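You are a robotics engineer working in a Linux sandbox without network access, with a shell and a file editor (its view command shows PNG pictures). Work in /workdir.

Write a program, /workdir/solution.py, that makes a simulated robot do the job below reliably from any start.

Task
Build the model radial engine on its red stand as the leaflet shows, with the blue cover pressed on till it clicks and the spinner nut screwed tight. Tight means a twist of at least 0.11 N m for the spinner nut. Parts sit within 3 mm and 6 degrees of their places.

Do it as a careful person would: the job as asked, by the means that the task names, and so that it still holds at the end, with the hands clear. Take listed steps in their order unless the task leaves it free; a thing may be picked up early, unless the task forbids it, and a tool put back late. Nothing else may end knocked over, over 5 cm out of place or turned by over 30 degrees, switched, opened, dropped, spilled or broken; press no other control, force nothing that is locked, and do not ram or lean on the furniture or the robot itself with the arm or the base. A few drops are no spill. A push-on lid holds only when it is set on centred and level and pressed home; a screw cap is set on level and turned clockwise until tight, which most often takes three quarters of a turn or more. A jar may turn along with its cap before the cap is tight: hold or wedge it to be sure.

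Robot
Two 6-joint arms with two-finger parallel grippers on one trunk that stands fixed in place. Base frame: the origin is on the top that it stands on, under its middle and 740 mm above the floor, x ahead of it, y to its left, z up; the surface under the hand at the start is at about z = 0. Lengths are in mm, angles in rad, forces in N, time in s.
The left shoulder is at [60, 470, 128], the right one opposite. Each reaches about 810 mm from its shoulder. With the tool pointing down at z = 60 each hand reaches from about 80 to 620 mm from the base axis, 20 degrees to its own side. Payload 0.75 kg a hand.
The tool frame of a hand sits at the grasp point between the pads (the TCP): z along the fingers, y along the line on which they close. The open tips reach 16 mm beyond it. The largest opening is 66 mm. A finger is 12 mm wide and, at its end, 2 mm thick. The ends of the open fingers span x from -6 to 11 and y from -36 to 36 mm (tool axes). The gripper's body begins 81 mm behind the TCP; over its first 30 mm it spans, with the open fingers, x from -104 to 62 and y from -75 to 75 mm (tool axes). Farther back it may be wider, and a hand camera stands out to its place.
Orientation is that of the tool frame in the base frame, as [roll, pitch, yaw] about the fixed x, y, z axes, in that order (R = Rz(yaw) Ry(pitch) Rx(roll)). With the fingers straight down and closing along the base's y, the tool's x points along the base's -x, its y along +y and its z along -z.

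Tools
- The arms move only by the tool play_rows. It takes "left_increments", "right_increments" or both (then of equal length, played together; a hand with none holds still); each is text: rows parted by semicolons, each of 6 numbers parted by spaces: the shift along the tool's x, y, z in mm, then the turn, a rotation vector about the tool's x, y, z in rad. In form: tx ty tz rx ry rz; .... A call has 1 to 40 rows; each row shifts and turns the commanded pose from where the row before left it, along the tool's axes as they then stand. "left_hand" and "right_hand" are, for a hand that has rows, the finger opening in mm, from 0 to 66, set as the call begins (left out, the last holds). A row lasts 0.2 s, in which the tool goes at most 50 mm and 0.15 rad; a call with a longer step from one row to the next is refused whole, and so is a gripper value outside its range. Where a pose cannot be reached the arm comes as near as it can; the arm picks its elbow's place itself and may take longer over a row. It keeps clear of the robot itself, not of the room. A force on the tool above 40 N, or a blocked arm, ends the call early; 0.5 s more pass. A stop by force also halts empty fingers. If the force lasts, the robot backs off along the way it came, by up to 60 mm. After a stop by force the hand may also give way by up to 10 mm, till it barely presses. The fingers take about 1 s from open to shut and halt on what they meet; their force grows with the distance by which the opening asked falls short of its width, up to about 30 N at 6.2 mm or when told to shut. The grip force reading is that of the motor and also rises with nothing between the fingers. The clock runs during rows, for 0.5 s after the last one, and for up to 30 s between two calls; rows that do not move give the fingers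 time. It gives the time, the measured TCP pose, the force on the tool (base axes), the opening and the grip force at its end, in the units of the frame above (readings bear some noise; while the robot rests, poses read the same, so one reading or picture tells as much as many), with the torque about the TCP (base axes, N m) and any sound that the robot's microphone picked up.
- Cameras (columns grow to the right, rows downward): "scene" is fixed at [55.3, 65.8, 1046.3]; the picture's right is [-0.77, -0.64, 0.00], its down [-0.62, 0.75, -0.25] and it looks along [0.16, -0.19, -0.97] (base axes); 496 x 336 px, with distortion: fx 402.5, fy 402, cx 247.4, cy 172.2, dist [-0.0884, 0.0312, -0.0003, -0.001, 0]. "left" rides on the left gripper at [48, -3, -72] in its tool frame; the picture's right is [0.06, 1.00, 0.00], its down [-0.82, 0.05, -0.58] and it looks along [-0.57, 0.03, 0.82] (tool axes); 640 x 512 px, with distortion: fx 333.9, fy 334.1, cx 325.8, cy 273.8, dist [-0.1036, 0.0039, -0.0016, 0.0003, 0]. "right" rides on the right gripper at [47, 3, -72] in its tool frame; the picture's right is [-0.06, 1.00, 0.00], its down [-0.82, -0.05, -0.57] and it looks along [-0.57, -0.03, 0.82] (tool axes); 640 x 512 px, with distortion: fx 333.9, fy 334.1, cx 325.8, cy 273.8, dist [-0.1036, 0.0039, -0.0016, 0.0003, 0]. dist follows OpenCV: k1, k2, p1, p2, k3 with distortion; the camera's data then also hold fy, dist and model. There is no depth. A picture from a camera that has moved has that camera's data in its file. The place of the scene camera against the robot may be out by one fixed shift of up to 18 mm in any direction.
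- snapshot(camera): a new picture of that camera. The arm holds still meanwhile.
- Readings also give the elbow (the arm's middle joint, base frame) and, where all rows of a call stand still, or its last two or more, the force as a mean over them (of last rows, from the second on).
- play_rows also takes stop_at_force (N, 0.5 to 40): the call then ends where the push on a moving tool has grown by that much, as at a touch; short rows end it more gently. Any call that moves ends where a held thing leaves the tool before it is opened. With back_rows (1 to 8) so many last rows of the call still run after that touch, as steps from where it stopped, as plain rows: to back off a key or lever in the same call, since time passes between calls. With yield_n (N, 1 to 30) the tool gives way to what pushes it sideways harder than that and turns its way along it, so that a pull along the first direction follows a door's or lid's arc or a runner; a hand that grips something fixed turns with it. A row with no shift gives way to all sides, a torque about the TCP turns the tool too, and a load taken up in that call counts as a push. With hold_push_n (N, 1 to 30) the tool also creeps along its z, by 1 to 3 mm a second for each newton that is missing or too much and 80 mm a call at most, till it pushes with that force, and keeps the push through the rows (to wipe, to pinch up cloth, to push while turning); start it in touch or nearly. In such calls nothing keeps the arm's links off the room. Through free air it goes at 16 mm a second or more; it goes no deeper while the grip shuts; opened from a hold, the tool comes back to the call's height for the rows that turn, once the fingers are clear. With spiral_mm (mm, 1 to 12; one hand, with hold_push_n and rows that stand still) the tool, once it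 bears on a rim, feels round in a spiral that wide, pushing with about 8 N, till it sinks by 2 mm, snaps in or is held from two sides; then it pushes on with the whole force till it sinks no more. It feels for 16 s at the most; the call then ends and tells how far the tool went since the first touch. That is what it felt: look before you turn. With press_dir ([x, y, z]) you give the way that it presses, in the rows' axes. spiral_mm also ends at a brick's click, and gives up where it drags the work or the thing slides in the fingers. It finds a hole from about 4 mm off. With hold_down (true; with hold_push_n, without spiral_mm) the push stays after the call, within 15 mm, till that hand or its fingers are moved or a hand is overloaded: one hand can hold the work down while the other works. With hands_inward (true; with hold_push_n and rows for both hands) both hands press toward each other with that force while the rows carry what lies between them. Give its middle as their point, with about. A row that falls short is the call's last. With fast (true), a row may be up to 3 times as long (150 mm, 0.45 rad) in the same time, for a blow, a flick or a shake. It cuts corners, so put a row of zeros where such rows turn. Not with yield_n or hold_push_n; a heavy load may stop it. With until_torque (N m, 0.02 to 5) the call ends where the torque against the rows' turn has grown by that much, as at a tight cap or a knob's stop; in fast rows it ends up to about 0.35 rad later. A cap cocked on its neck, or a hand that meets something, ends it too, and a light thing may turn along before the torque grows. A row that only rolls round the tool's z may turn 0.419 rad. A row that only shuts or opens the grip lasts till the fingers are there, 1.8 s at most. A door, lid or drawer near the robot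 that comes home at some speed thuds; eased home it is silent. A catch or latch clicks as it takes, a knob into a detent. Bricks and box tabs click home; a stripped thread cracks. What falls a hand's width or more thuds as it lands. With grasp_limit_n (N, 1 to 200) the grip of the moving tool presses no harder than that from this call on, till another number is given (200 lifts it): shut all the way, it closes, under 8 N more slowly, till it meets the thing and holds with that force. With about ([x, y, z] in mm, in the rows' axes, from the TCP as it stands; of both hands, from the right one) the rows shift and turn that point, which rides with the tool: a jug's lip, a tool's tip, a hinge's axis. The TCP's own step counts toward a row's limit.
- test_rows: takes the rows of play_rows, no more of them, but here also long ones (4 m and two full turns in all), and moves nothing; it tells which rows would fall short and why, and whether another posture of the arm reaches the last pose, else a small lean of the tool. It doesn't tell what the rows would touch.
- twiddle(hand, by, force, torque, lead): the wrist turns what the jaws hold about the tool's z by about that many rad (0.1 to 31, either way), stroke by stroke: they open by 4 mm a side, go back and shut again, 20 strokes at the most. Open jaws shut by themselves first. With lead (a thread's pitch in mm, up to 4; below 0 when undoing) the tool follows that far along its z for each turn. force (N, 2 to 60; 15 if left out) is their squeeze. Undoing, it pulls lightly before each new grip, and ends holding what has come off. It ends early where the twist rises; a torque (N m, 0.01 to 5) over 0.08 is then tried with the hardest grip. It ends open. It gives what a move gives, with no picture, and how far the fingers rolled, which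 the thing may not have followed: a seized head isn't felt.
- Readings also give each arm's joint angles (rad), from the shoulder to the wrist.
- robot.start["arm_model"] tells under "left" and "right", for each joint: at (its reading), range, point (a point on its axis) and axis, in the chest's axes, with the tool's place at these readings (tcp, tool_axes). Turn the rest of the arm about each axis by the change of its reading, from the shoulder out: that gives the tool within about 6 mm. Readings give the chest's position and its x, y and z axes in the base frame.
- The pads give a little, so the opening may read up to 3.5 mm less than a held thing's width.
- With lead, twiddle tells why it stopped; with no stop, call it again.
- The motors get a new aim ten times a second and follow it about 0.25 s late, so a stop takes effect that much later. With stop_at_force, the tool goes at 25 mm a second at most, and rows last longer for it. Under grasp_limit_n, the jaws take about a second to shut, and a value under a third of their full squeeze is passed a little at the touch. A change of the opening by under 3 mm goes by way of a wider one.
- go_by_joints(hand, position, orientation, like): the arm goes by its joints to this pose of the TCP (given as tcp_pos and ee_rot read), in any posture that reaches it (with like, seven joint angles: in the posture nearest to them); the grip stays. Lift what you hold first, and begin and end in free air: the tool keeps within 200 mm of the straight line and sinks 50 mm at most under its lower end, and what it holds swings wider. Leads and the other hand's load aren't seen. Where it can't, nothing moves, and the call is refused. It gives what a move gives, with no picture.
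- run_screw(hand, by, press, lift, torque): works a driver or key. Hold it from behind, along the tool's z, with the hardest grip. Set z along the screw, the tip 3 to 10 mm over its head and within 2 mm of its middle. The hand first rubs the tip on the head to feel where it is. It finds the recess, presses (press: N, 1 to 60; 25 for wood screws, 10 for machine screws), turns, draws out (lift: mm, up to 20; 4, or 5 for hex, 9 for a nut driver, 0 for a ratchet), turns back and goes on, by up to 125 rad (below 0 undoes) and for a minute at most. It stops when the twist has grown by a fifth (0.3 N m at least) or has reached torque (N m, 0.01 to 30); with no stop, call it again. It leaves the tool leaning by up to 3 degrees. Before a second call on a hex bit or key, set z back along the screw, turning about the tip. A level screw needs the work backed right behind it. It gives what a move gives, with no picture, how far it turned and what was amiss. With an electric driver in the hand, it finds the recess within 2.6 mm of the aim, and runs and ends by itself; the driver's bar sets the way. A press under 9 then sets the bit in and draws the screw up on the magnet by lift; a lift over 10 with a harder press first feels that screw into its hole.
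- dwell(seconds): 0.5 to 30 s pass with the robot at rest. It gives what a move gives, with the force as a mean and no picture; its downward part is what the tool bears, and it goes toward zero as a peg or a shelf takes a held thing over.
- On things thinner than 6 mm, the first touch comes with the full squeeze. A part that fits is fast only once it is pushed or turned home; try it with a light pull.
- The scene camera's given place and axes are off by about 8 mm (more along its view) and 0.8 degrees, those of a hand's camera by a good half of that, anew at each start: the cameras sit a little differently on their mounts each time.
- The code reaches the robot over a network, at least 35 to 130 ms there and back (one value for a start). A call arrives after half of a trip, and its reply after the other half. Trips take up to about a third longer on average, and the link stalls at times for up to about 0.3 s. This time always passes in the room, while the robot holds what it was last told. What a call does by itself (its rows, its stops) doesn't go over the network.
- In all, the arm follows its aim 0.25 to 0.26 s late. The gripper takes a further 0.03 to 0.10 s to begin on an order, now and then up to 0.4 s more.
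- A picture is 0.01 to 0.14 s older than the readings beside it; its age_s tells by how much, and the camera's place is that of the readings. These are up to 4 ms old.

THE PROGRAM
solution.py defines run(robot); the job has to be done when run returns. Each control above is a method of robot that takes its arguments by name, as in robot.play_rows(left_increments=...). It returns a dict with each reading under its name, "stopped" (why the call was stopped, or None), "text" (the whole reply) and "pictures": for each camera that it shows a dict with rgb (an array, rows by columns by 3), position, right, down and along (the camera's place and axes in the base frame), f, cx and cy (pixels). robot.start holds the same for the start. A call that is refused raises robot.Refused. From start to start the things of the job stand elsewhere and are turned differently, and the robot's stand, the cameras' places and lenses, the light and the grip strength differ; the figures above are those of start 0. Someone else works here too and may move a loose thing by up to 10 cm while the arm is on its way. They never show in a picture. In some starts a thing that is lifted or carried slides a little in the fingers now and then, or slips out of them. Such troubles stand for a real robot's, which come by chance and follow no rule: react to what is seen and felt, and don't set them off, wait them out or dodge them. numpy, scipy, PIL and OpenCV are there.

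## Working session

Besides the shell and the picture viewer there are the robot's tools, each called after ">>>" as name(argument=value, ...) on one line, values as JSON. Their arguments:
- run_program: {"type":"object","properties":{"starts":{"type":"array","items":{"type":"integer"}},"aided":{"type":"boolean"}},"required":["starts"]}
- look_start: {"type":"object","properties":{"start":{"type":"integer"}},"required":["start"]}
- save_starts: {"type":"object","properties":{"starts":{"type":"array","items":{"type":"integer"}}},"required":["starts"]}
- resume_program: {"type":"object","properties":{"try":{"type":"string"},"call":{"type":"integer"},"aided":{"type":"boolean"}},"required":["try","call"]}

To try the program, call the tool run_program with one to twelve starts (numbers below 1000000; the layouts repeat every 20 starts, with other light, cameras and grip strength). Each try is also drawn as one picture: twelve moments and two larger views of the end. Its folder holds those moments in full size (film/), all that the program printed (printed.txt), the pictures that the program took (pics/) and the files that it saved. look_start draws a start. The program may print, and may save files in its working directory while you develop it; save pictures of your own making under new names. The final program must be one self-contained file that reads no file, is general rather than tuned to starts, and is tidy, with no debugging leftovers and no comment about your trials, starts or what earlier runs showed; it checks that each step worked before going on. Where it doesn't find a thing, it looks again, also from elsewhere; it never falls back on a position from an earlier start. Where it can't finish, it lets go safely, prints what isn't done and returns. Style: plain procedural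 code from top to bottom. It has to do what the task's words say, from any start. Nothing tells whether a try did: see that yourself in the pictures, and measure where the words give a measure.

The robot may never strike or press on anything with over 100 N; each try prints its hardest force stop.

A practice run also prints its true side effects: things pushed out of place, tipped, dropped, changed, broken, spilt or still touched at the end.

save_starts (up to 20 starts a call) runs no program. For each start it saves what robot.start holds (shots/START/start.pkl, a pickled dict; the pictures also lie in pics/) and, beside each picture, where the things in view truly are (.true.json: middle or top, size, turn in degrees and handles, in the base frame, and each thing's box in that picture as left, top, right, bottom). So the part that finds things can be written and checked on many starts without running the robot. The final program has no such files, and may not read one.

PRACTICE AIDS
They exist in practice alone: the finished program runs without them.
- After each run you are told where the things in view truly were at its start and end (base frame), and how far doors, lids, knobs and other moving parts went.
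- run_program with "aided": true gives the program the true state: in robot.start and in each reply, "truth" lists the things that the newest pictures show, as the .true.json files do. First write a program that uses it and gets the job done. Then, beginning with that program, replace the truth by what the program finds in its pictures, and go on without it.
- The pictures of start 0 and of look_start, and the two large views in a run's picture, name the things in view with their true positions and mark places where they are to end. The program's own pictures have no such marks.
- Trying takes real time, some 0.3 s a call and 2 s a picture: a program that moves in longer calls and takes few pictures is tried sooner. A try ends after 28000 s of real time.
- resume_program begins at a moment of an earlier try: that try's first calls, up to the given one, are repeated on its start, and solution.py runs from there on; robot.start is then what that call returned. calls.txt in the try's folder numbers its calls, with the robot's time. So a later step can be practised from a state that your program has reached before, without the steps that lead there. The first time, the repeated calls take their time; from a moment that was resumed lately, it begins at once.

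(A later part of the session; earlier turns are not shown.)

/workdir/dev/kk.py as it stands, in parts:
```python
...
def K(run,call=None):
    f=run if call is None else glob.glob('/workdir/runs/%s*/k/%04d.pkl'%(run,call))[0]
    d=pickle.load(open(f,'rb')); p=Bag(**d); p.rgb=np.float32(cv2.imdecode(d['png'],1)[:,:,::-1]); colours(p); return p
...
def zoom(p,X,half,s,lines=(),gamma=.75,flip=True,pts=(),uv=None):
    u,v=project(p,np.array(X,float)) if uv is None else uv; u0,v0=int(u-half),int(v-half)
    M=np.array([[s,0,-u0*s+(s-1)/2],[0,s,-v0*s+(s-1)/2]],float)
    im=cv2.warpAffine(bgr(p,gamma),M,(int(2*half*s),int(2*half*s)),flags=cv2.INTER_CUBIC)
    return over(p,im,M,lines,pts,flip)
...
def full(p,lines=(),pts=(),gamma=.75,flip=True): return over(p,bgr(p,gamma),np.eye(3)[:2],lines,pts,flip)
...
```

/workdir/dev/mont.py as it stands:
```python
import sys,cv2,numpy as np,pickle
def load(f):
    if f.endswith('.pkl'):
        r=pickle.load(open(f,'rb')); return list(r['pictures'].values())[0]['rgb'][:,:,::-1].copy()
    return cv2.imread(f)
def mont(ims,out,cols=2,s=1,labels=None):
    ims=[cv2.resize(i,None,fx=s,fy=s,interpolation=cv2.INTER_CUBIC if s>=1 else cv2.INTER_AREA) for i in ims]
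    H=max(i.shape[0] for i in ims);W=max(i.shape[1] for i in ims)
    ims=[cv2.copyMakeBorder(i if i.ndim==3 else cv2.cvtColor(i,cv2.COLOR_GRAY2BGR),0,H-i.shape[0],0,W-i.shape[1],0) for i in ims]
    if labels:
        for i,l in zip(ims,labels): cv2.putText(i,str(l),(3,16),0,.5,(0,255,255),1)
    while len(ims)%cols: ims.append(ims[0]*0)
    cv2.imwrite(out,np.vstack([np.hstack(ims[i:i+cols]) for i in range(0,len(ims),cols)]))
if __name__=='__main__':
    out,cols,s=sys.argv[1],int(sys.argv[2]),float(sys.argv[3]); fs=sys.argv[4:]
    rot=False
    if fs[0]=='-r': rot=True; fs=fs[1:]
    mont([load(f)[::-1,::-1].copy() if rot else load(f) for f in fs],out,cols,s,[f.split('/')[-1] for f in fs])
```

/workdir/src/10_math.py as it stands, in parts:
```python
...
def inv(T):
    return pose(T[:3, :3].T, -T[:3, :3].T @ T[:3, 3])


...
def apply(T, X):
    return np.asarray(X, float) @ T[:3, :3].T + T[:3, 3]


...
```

View /workdir/v/b.png

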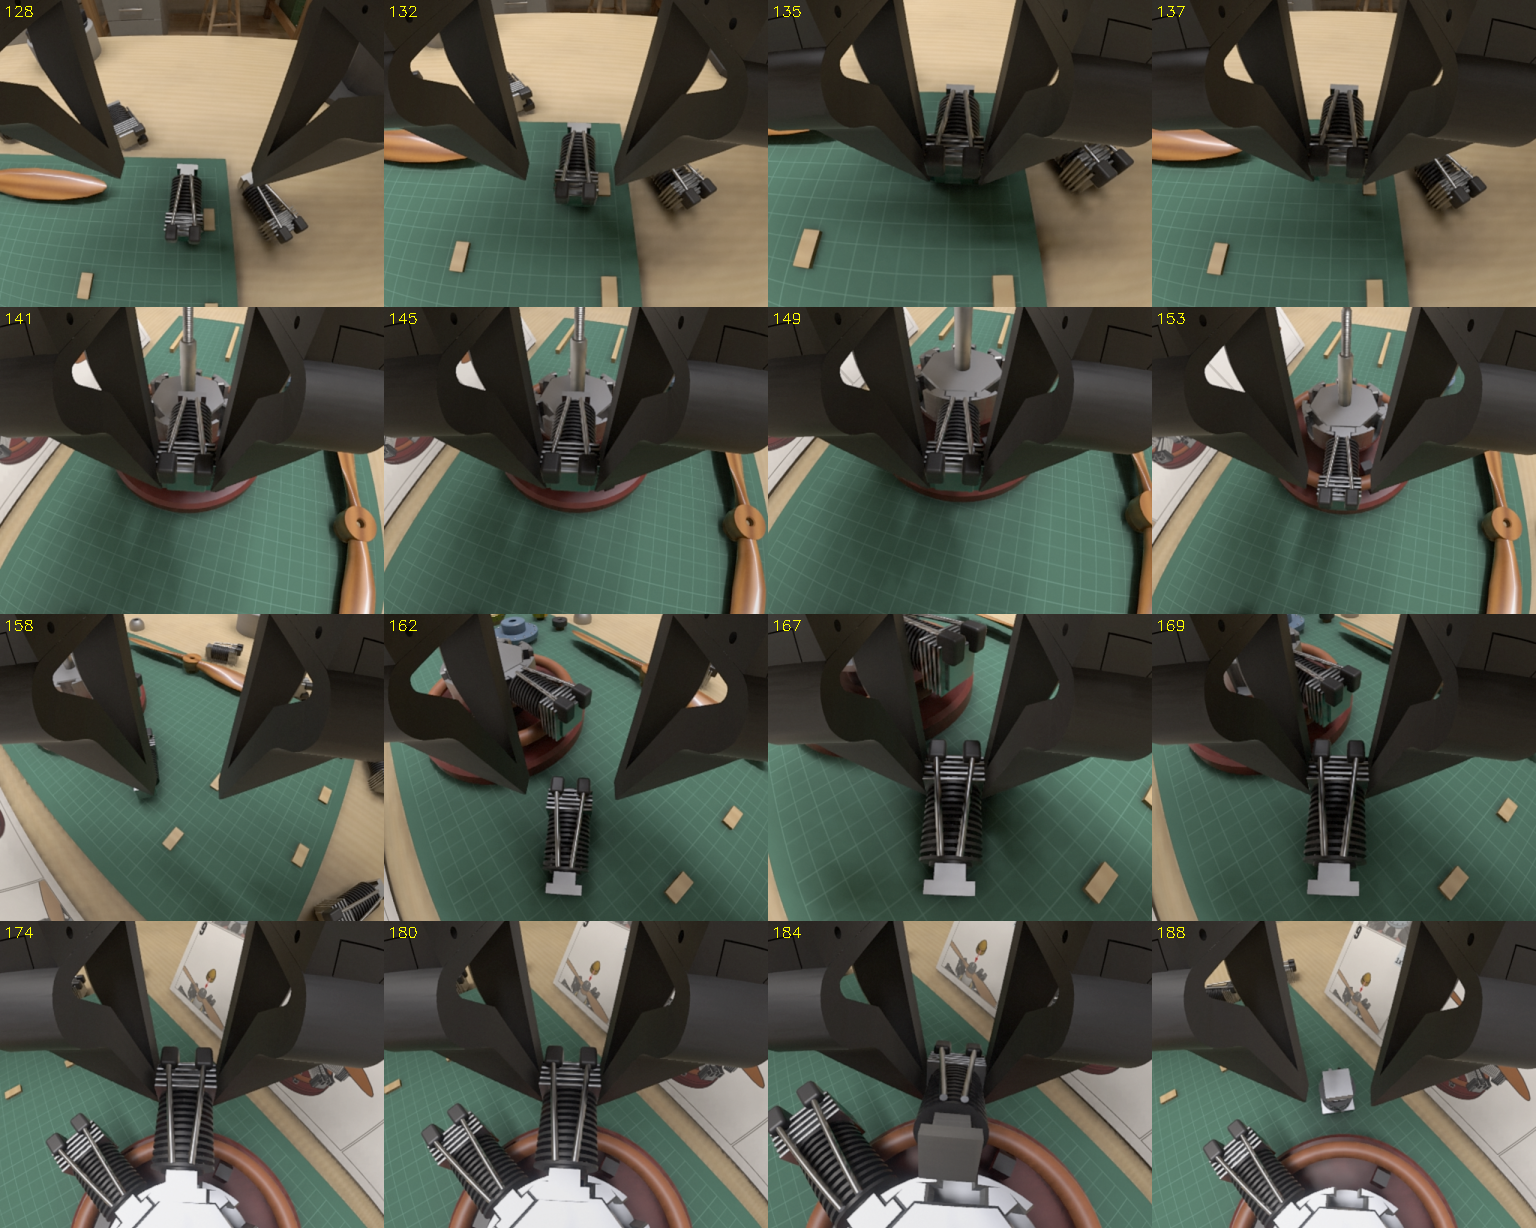

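View /workdir/v/a.png

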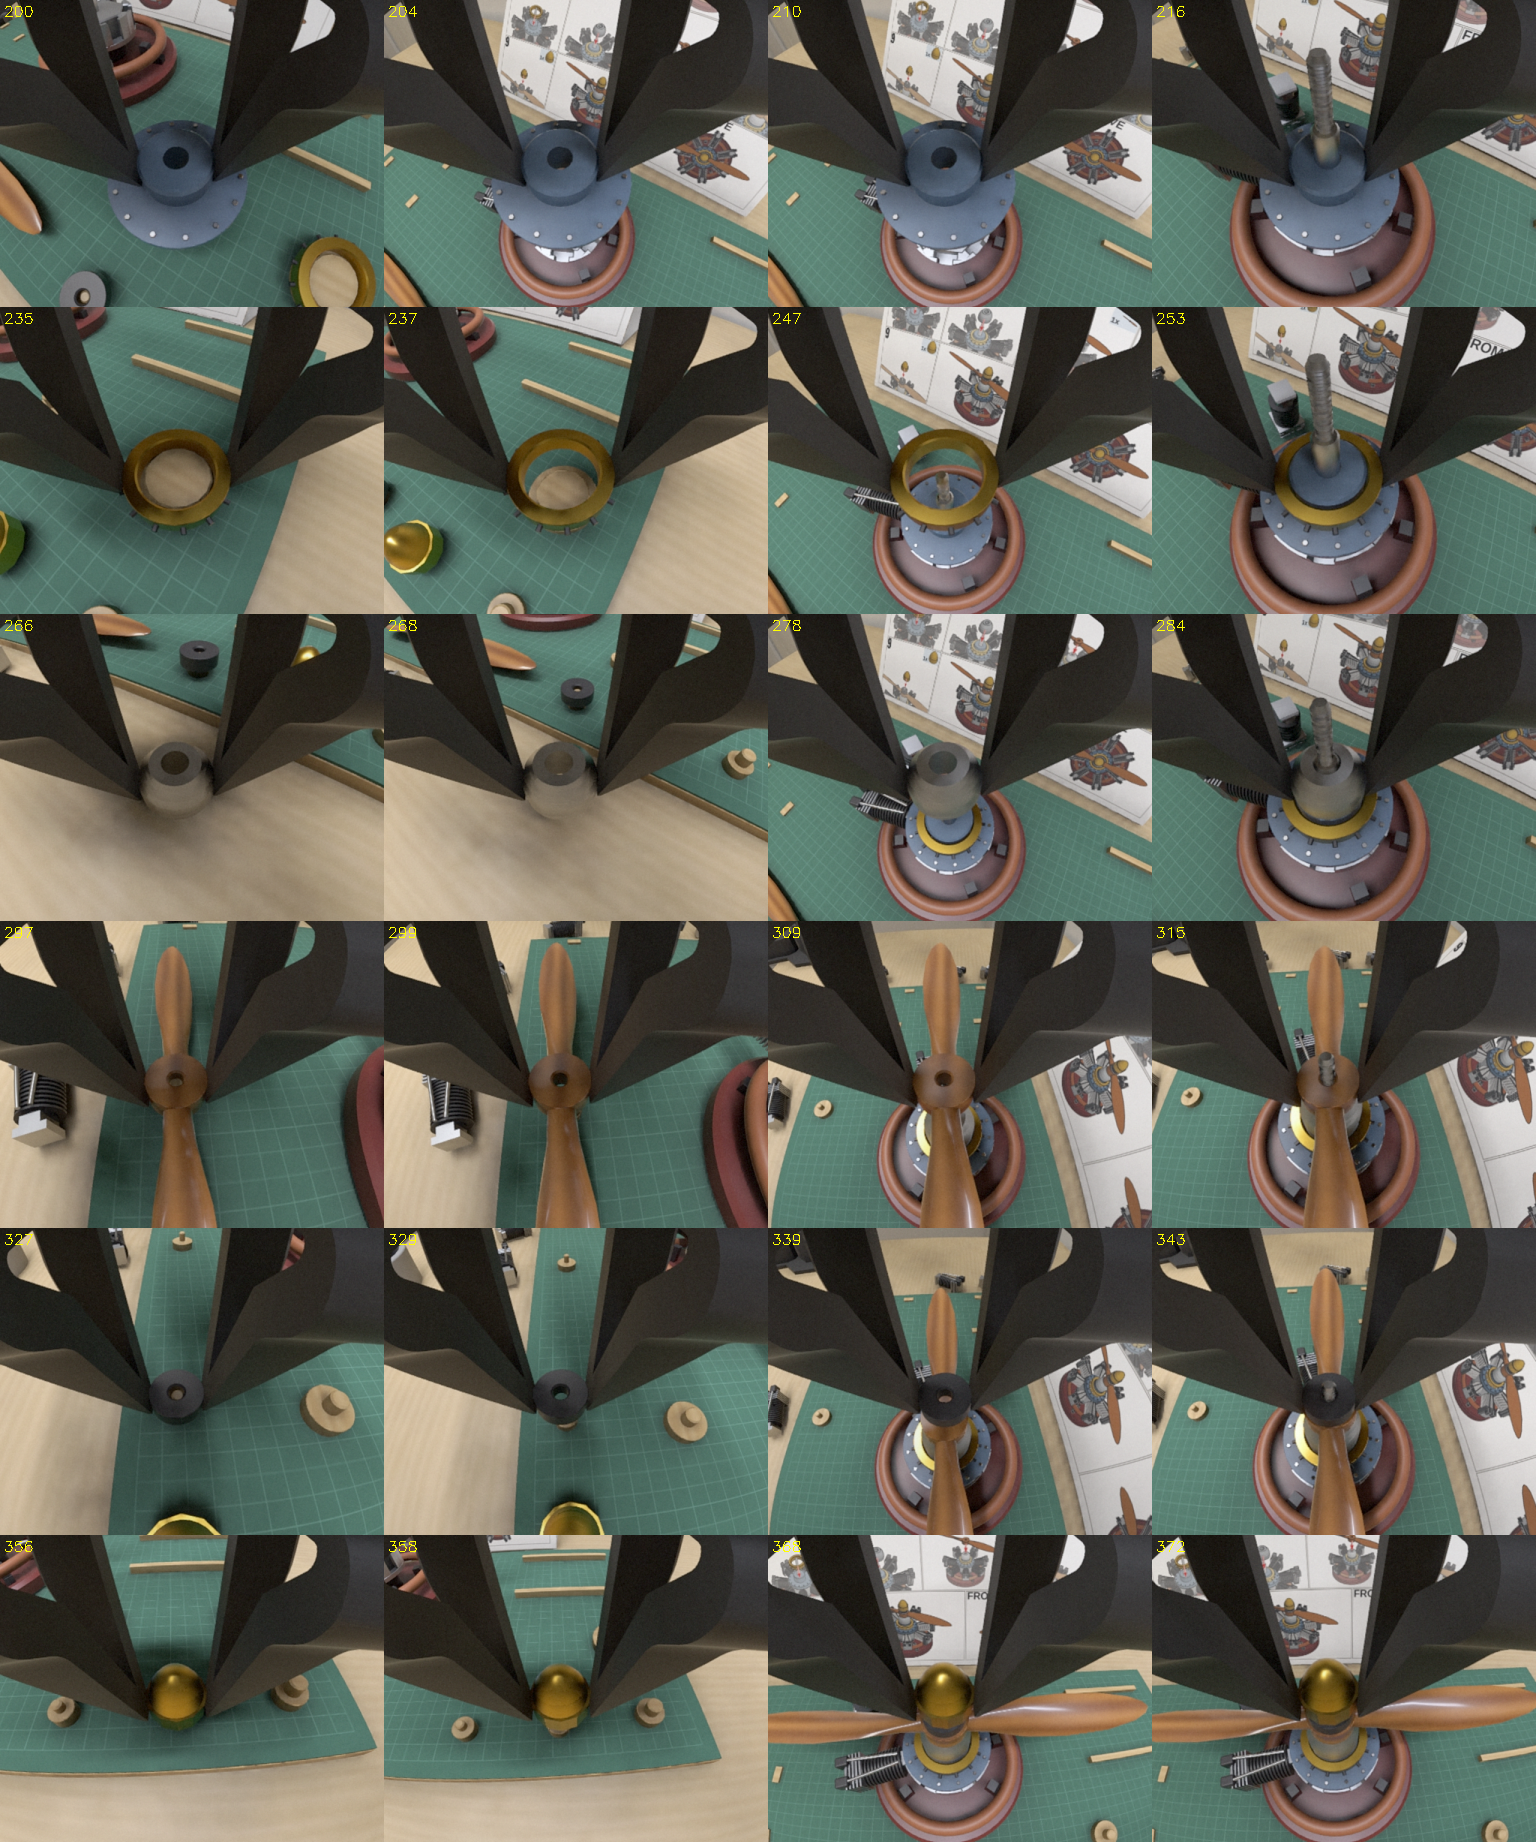

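```bash
cd /workdir; df -h . | tail -1; python3 dev/mont.py v/a.png 5 0.5 -r $(for i in $(seq 0 19); do echo shots/$i/pics/000_left.png; done); grep -h crankcase truth_all.txt | awk '{print NR-1, $2,$3}' | tr '\n' ';'
```

```text
/dev/vda        252G  1.9G   80G   3% /
0 [373, -50,;1 [373, 50,;2 [373, 50,;3 [373, 0,;4 [323, -50,;5 [323, 0,;6 [373, 50,;7 [373, 50,;8 [323, 50,;9 [373, 50,;10 [373, 50,;11 [373, 50,;12 [373, 0,;13 [373, -50,;14 [323, -50,;15 [373, 50,;16 [373, -50,;17 [373, -50,;18 [323, 0,;19 [373, 50,;
```

View /workdir/v/a.png

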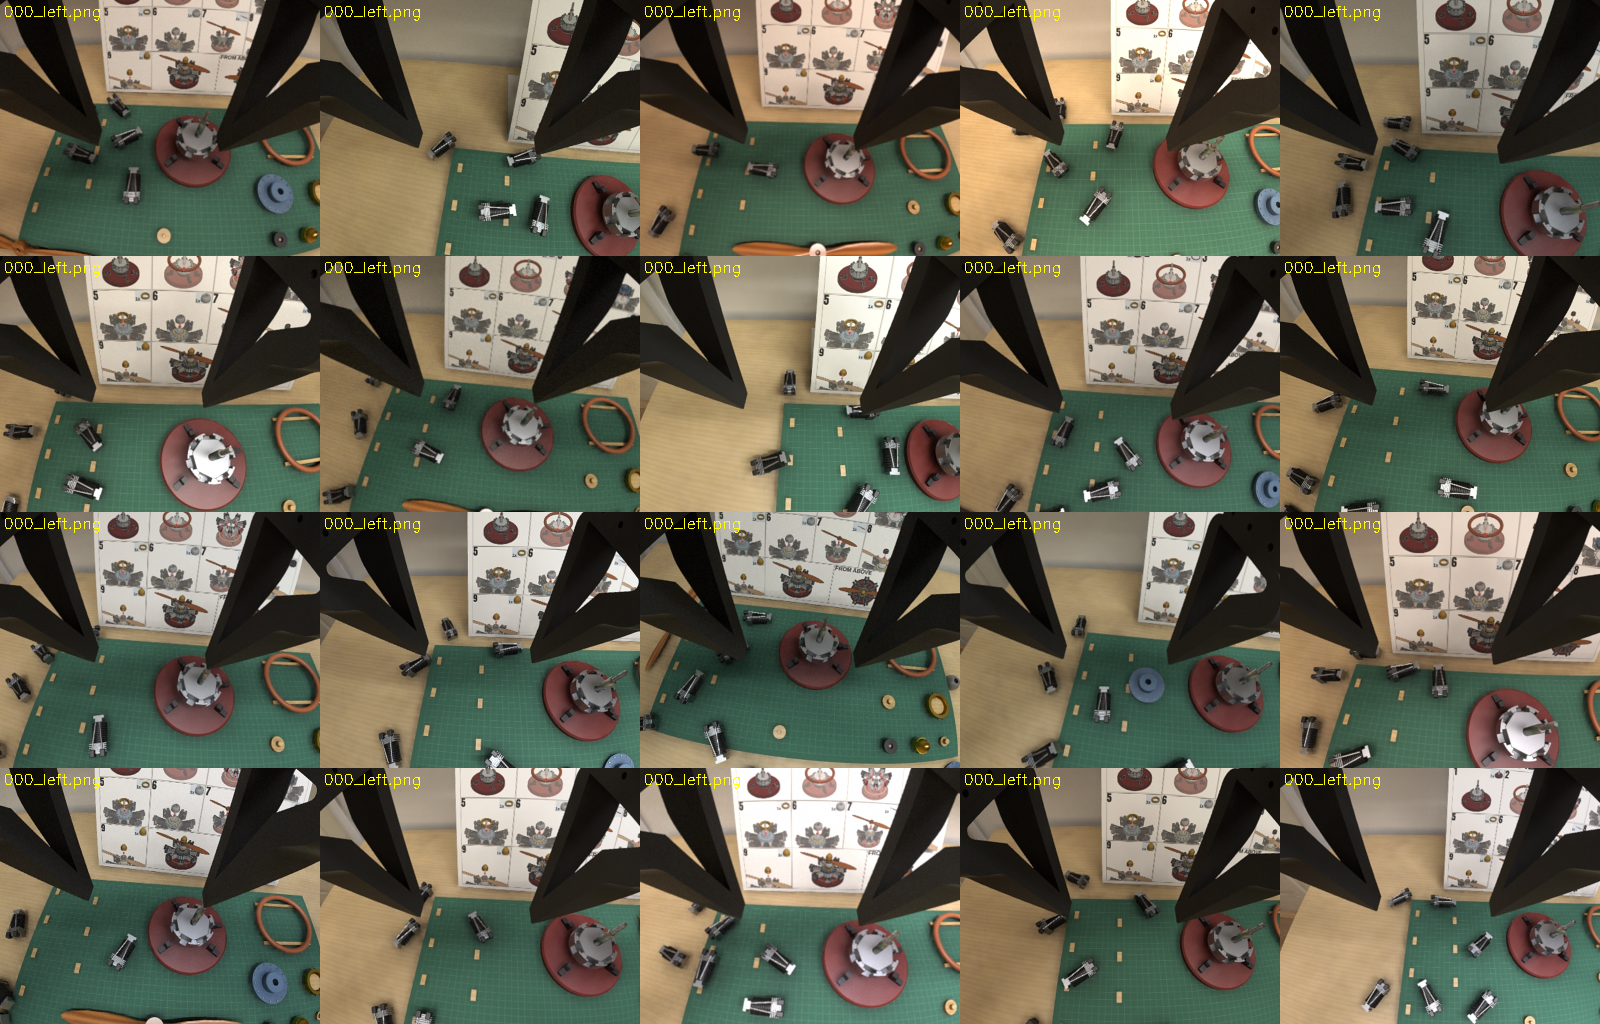

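```bash
cd /workdir; cat > /tmp/g.py <<'E'
from kk import *
V=np.array([(-2,0,16),(9,0,16),(-2,2,16),(9,2,16),(-30,4,-50),(30,4,-50),(-30,28,-50),(30,28,-50)],float)
E=[(0,1),(2,3),(0,2),(1,3),(0,4),(1,5),(2,6),(3,7),(4,5),(5,7),(6,7),(4,6)]
ims=[]
for run,c in (('007',4),('007',117),('007',96),('007',137)):
    p=K(run,c); T=p.camera@inv(p.mount); L=[]
    print(p.width, p.mount[:3,3])
    for s in (1,-1):
        X=V.copy(); X[:,1]=s*(X[:,1]+p.width/2); X=apply(T,X)
        L+=[np.linspace(X[a],X[b],12) for a,b in E]
    ims.append(full(p,L,gamma=.5))
mont(ims,'/workdir/v/a.png',2,1.2)
E
./py /tmp/g.py
```

```text
65.9 [ 46.67   1.61 -72.04]
65.9 [ 48.44  -2.59 -70.31]
9.2 [ 42.66  -3.41 -65.22]
24.0 [ 50.51  -1.83 -73.89]
```

View /workdir/v/a.png

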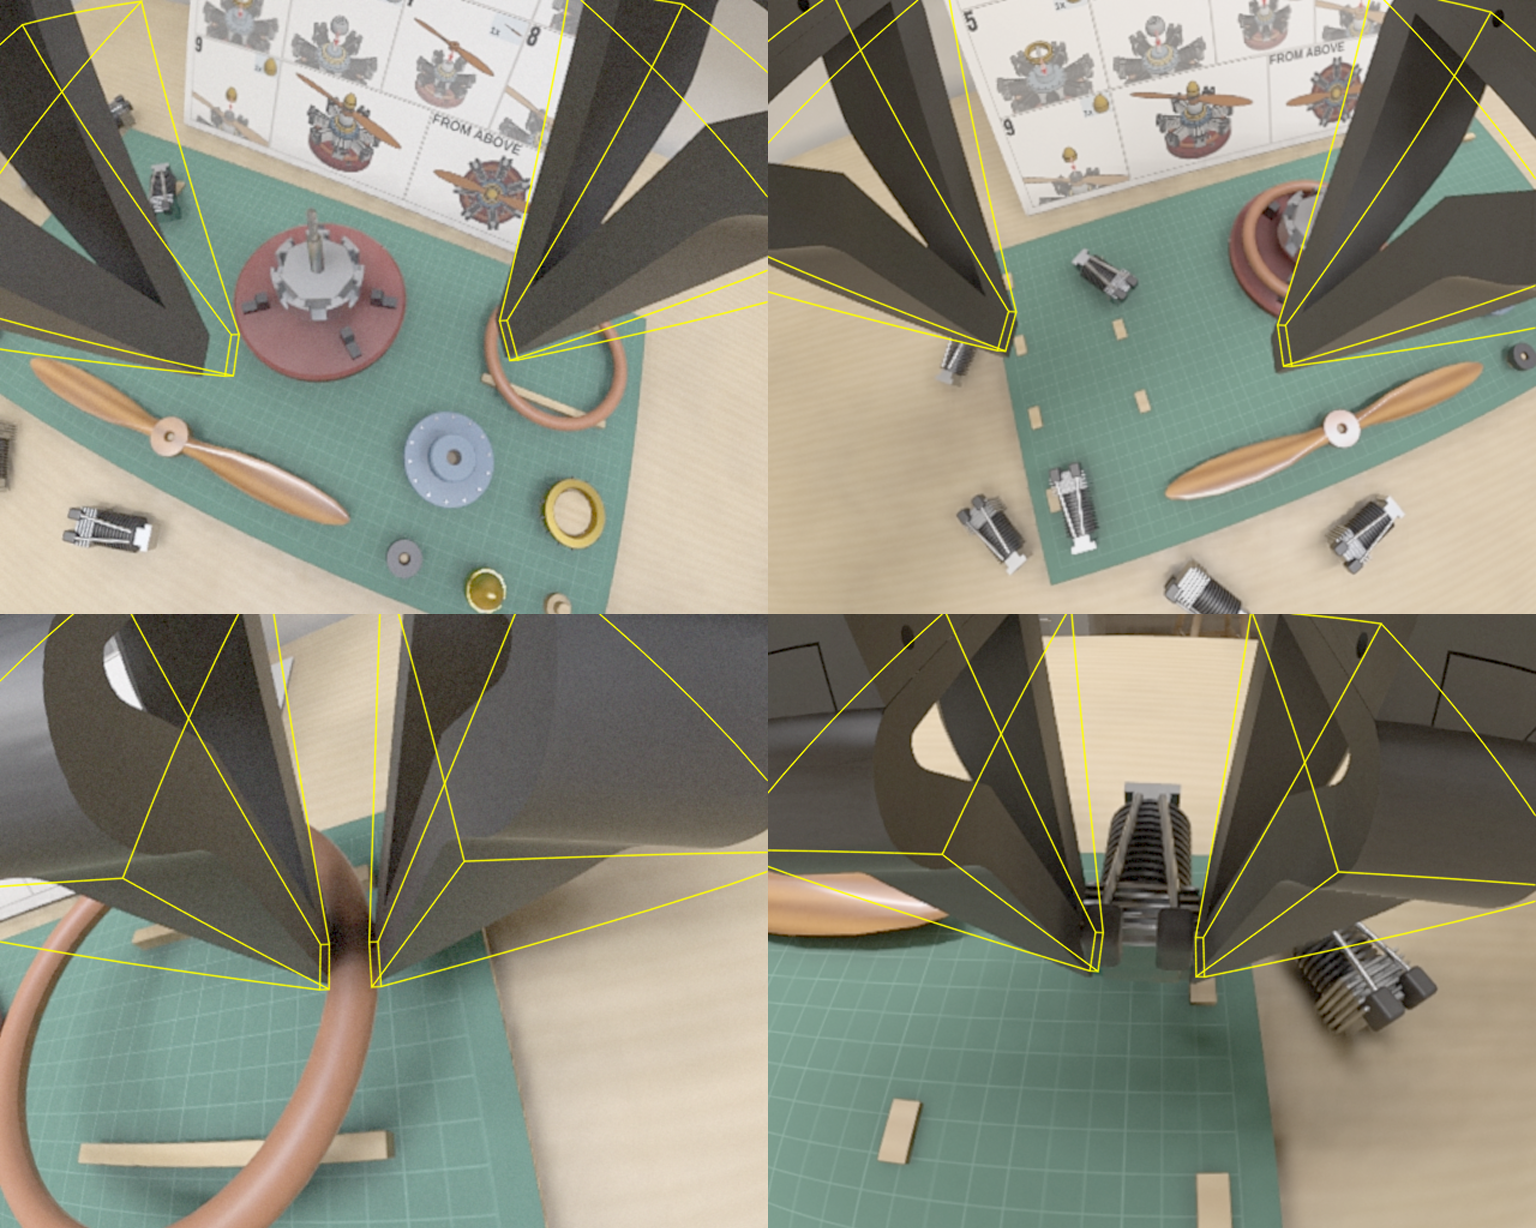

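```bash
cd /workdir; cat > /tmp/g.py <<'E'
from kk import *
ims=[]
for c in (116,119,121,123,125,127,129,131,133,135,137):
    p=K('006',c); ims.append(zoom(p,(-48,230,23),95,2.0))
mont(ims,'/workdir/v/a.png',4,1)
E
./py /tmp/g.py; cat > /tmp/g.py <<'E'
from kk import *
ims=[]
for c,uv in ((167,(338,170)),(135,(320,290)),(153,(330,270))):
    p=K('007',c); ims.append(zoom(p,None,140,2.0,uv=uv,gamma=.55))
for c,uv in ((180,(338,170)),(184,(340,170)),(100,(440,170))):
    p=K('007',c); ims.append(zoom(p,None,140,2.0,uv=uv,gamma=.7))
mont(ims,'/workdir/v/b.png',3,1)
E
./py /tmp/g.py
```

```text
(no output)
```

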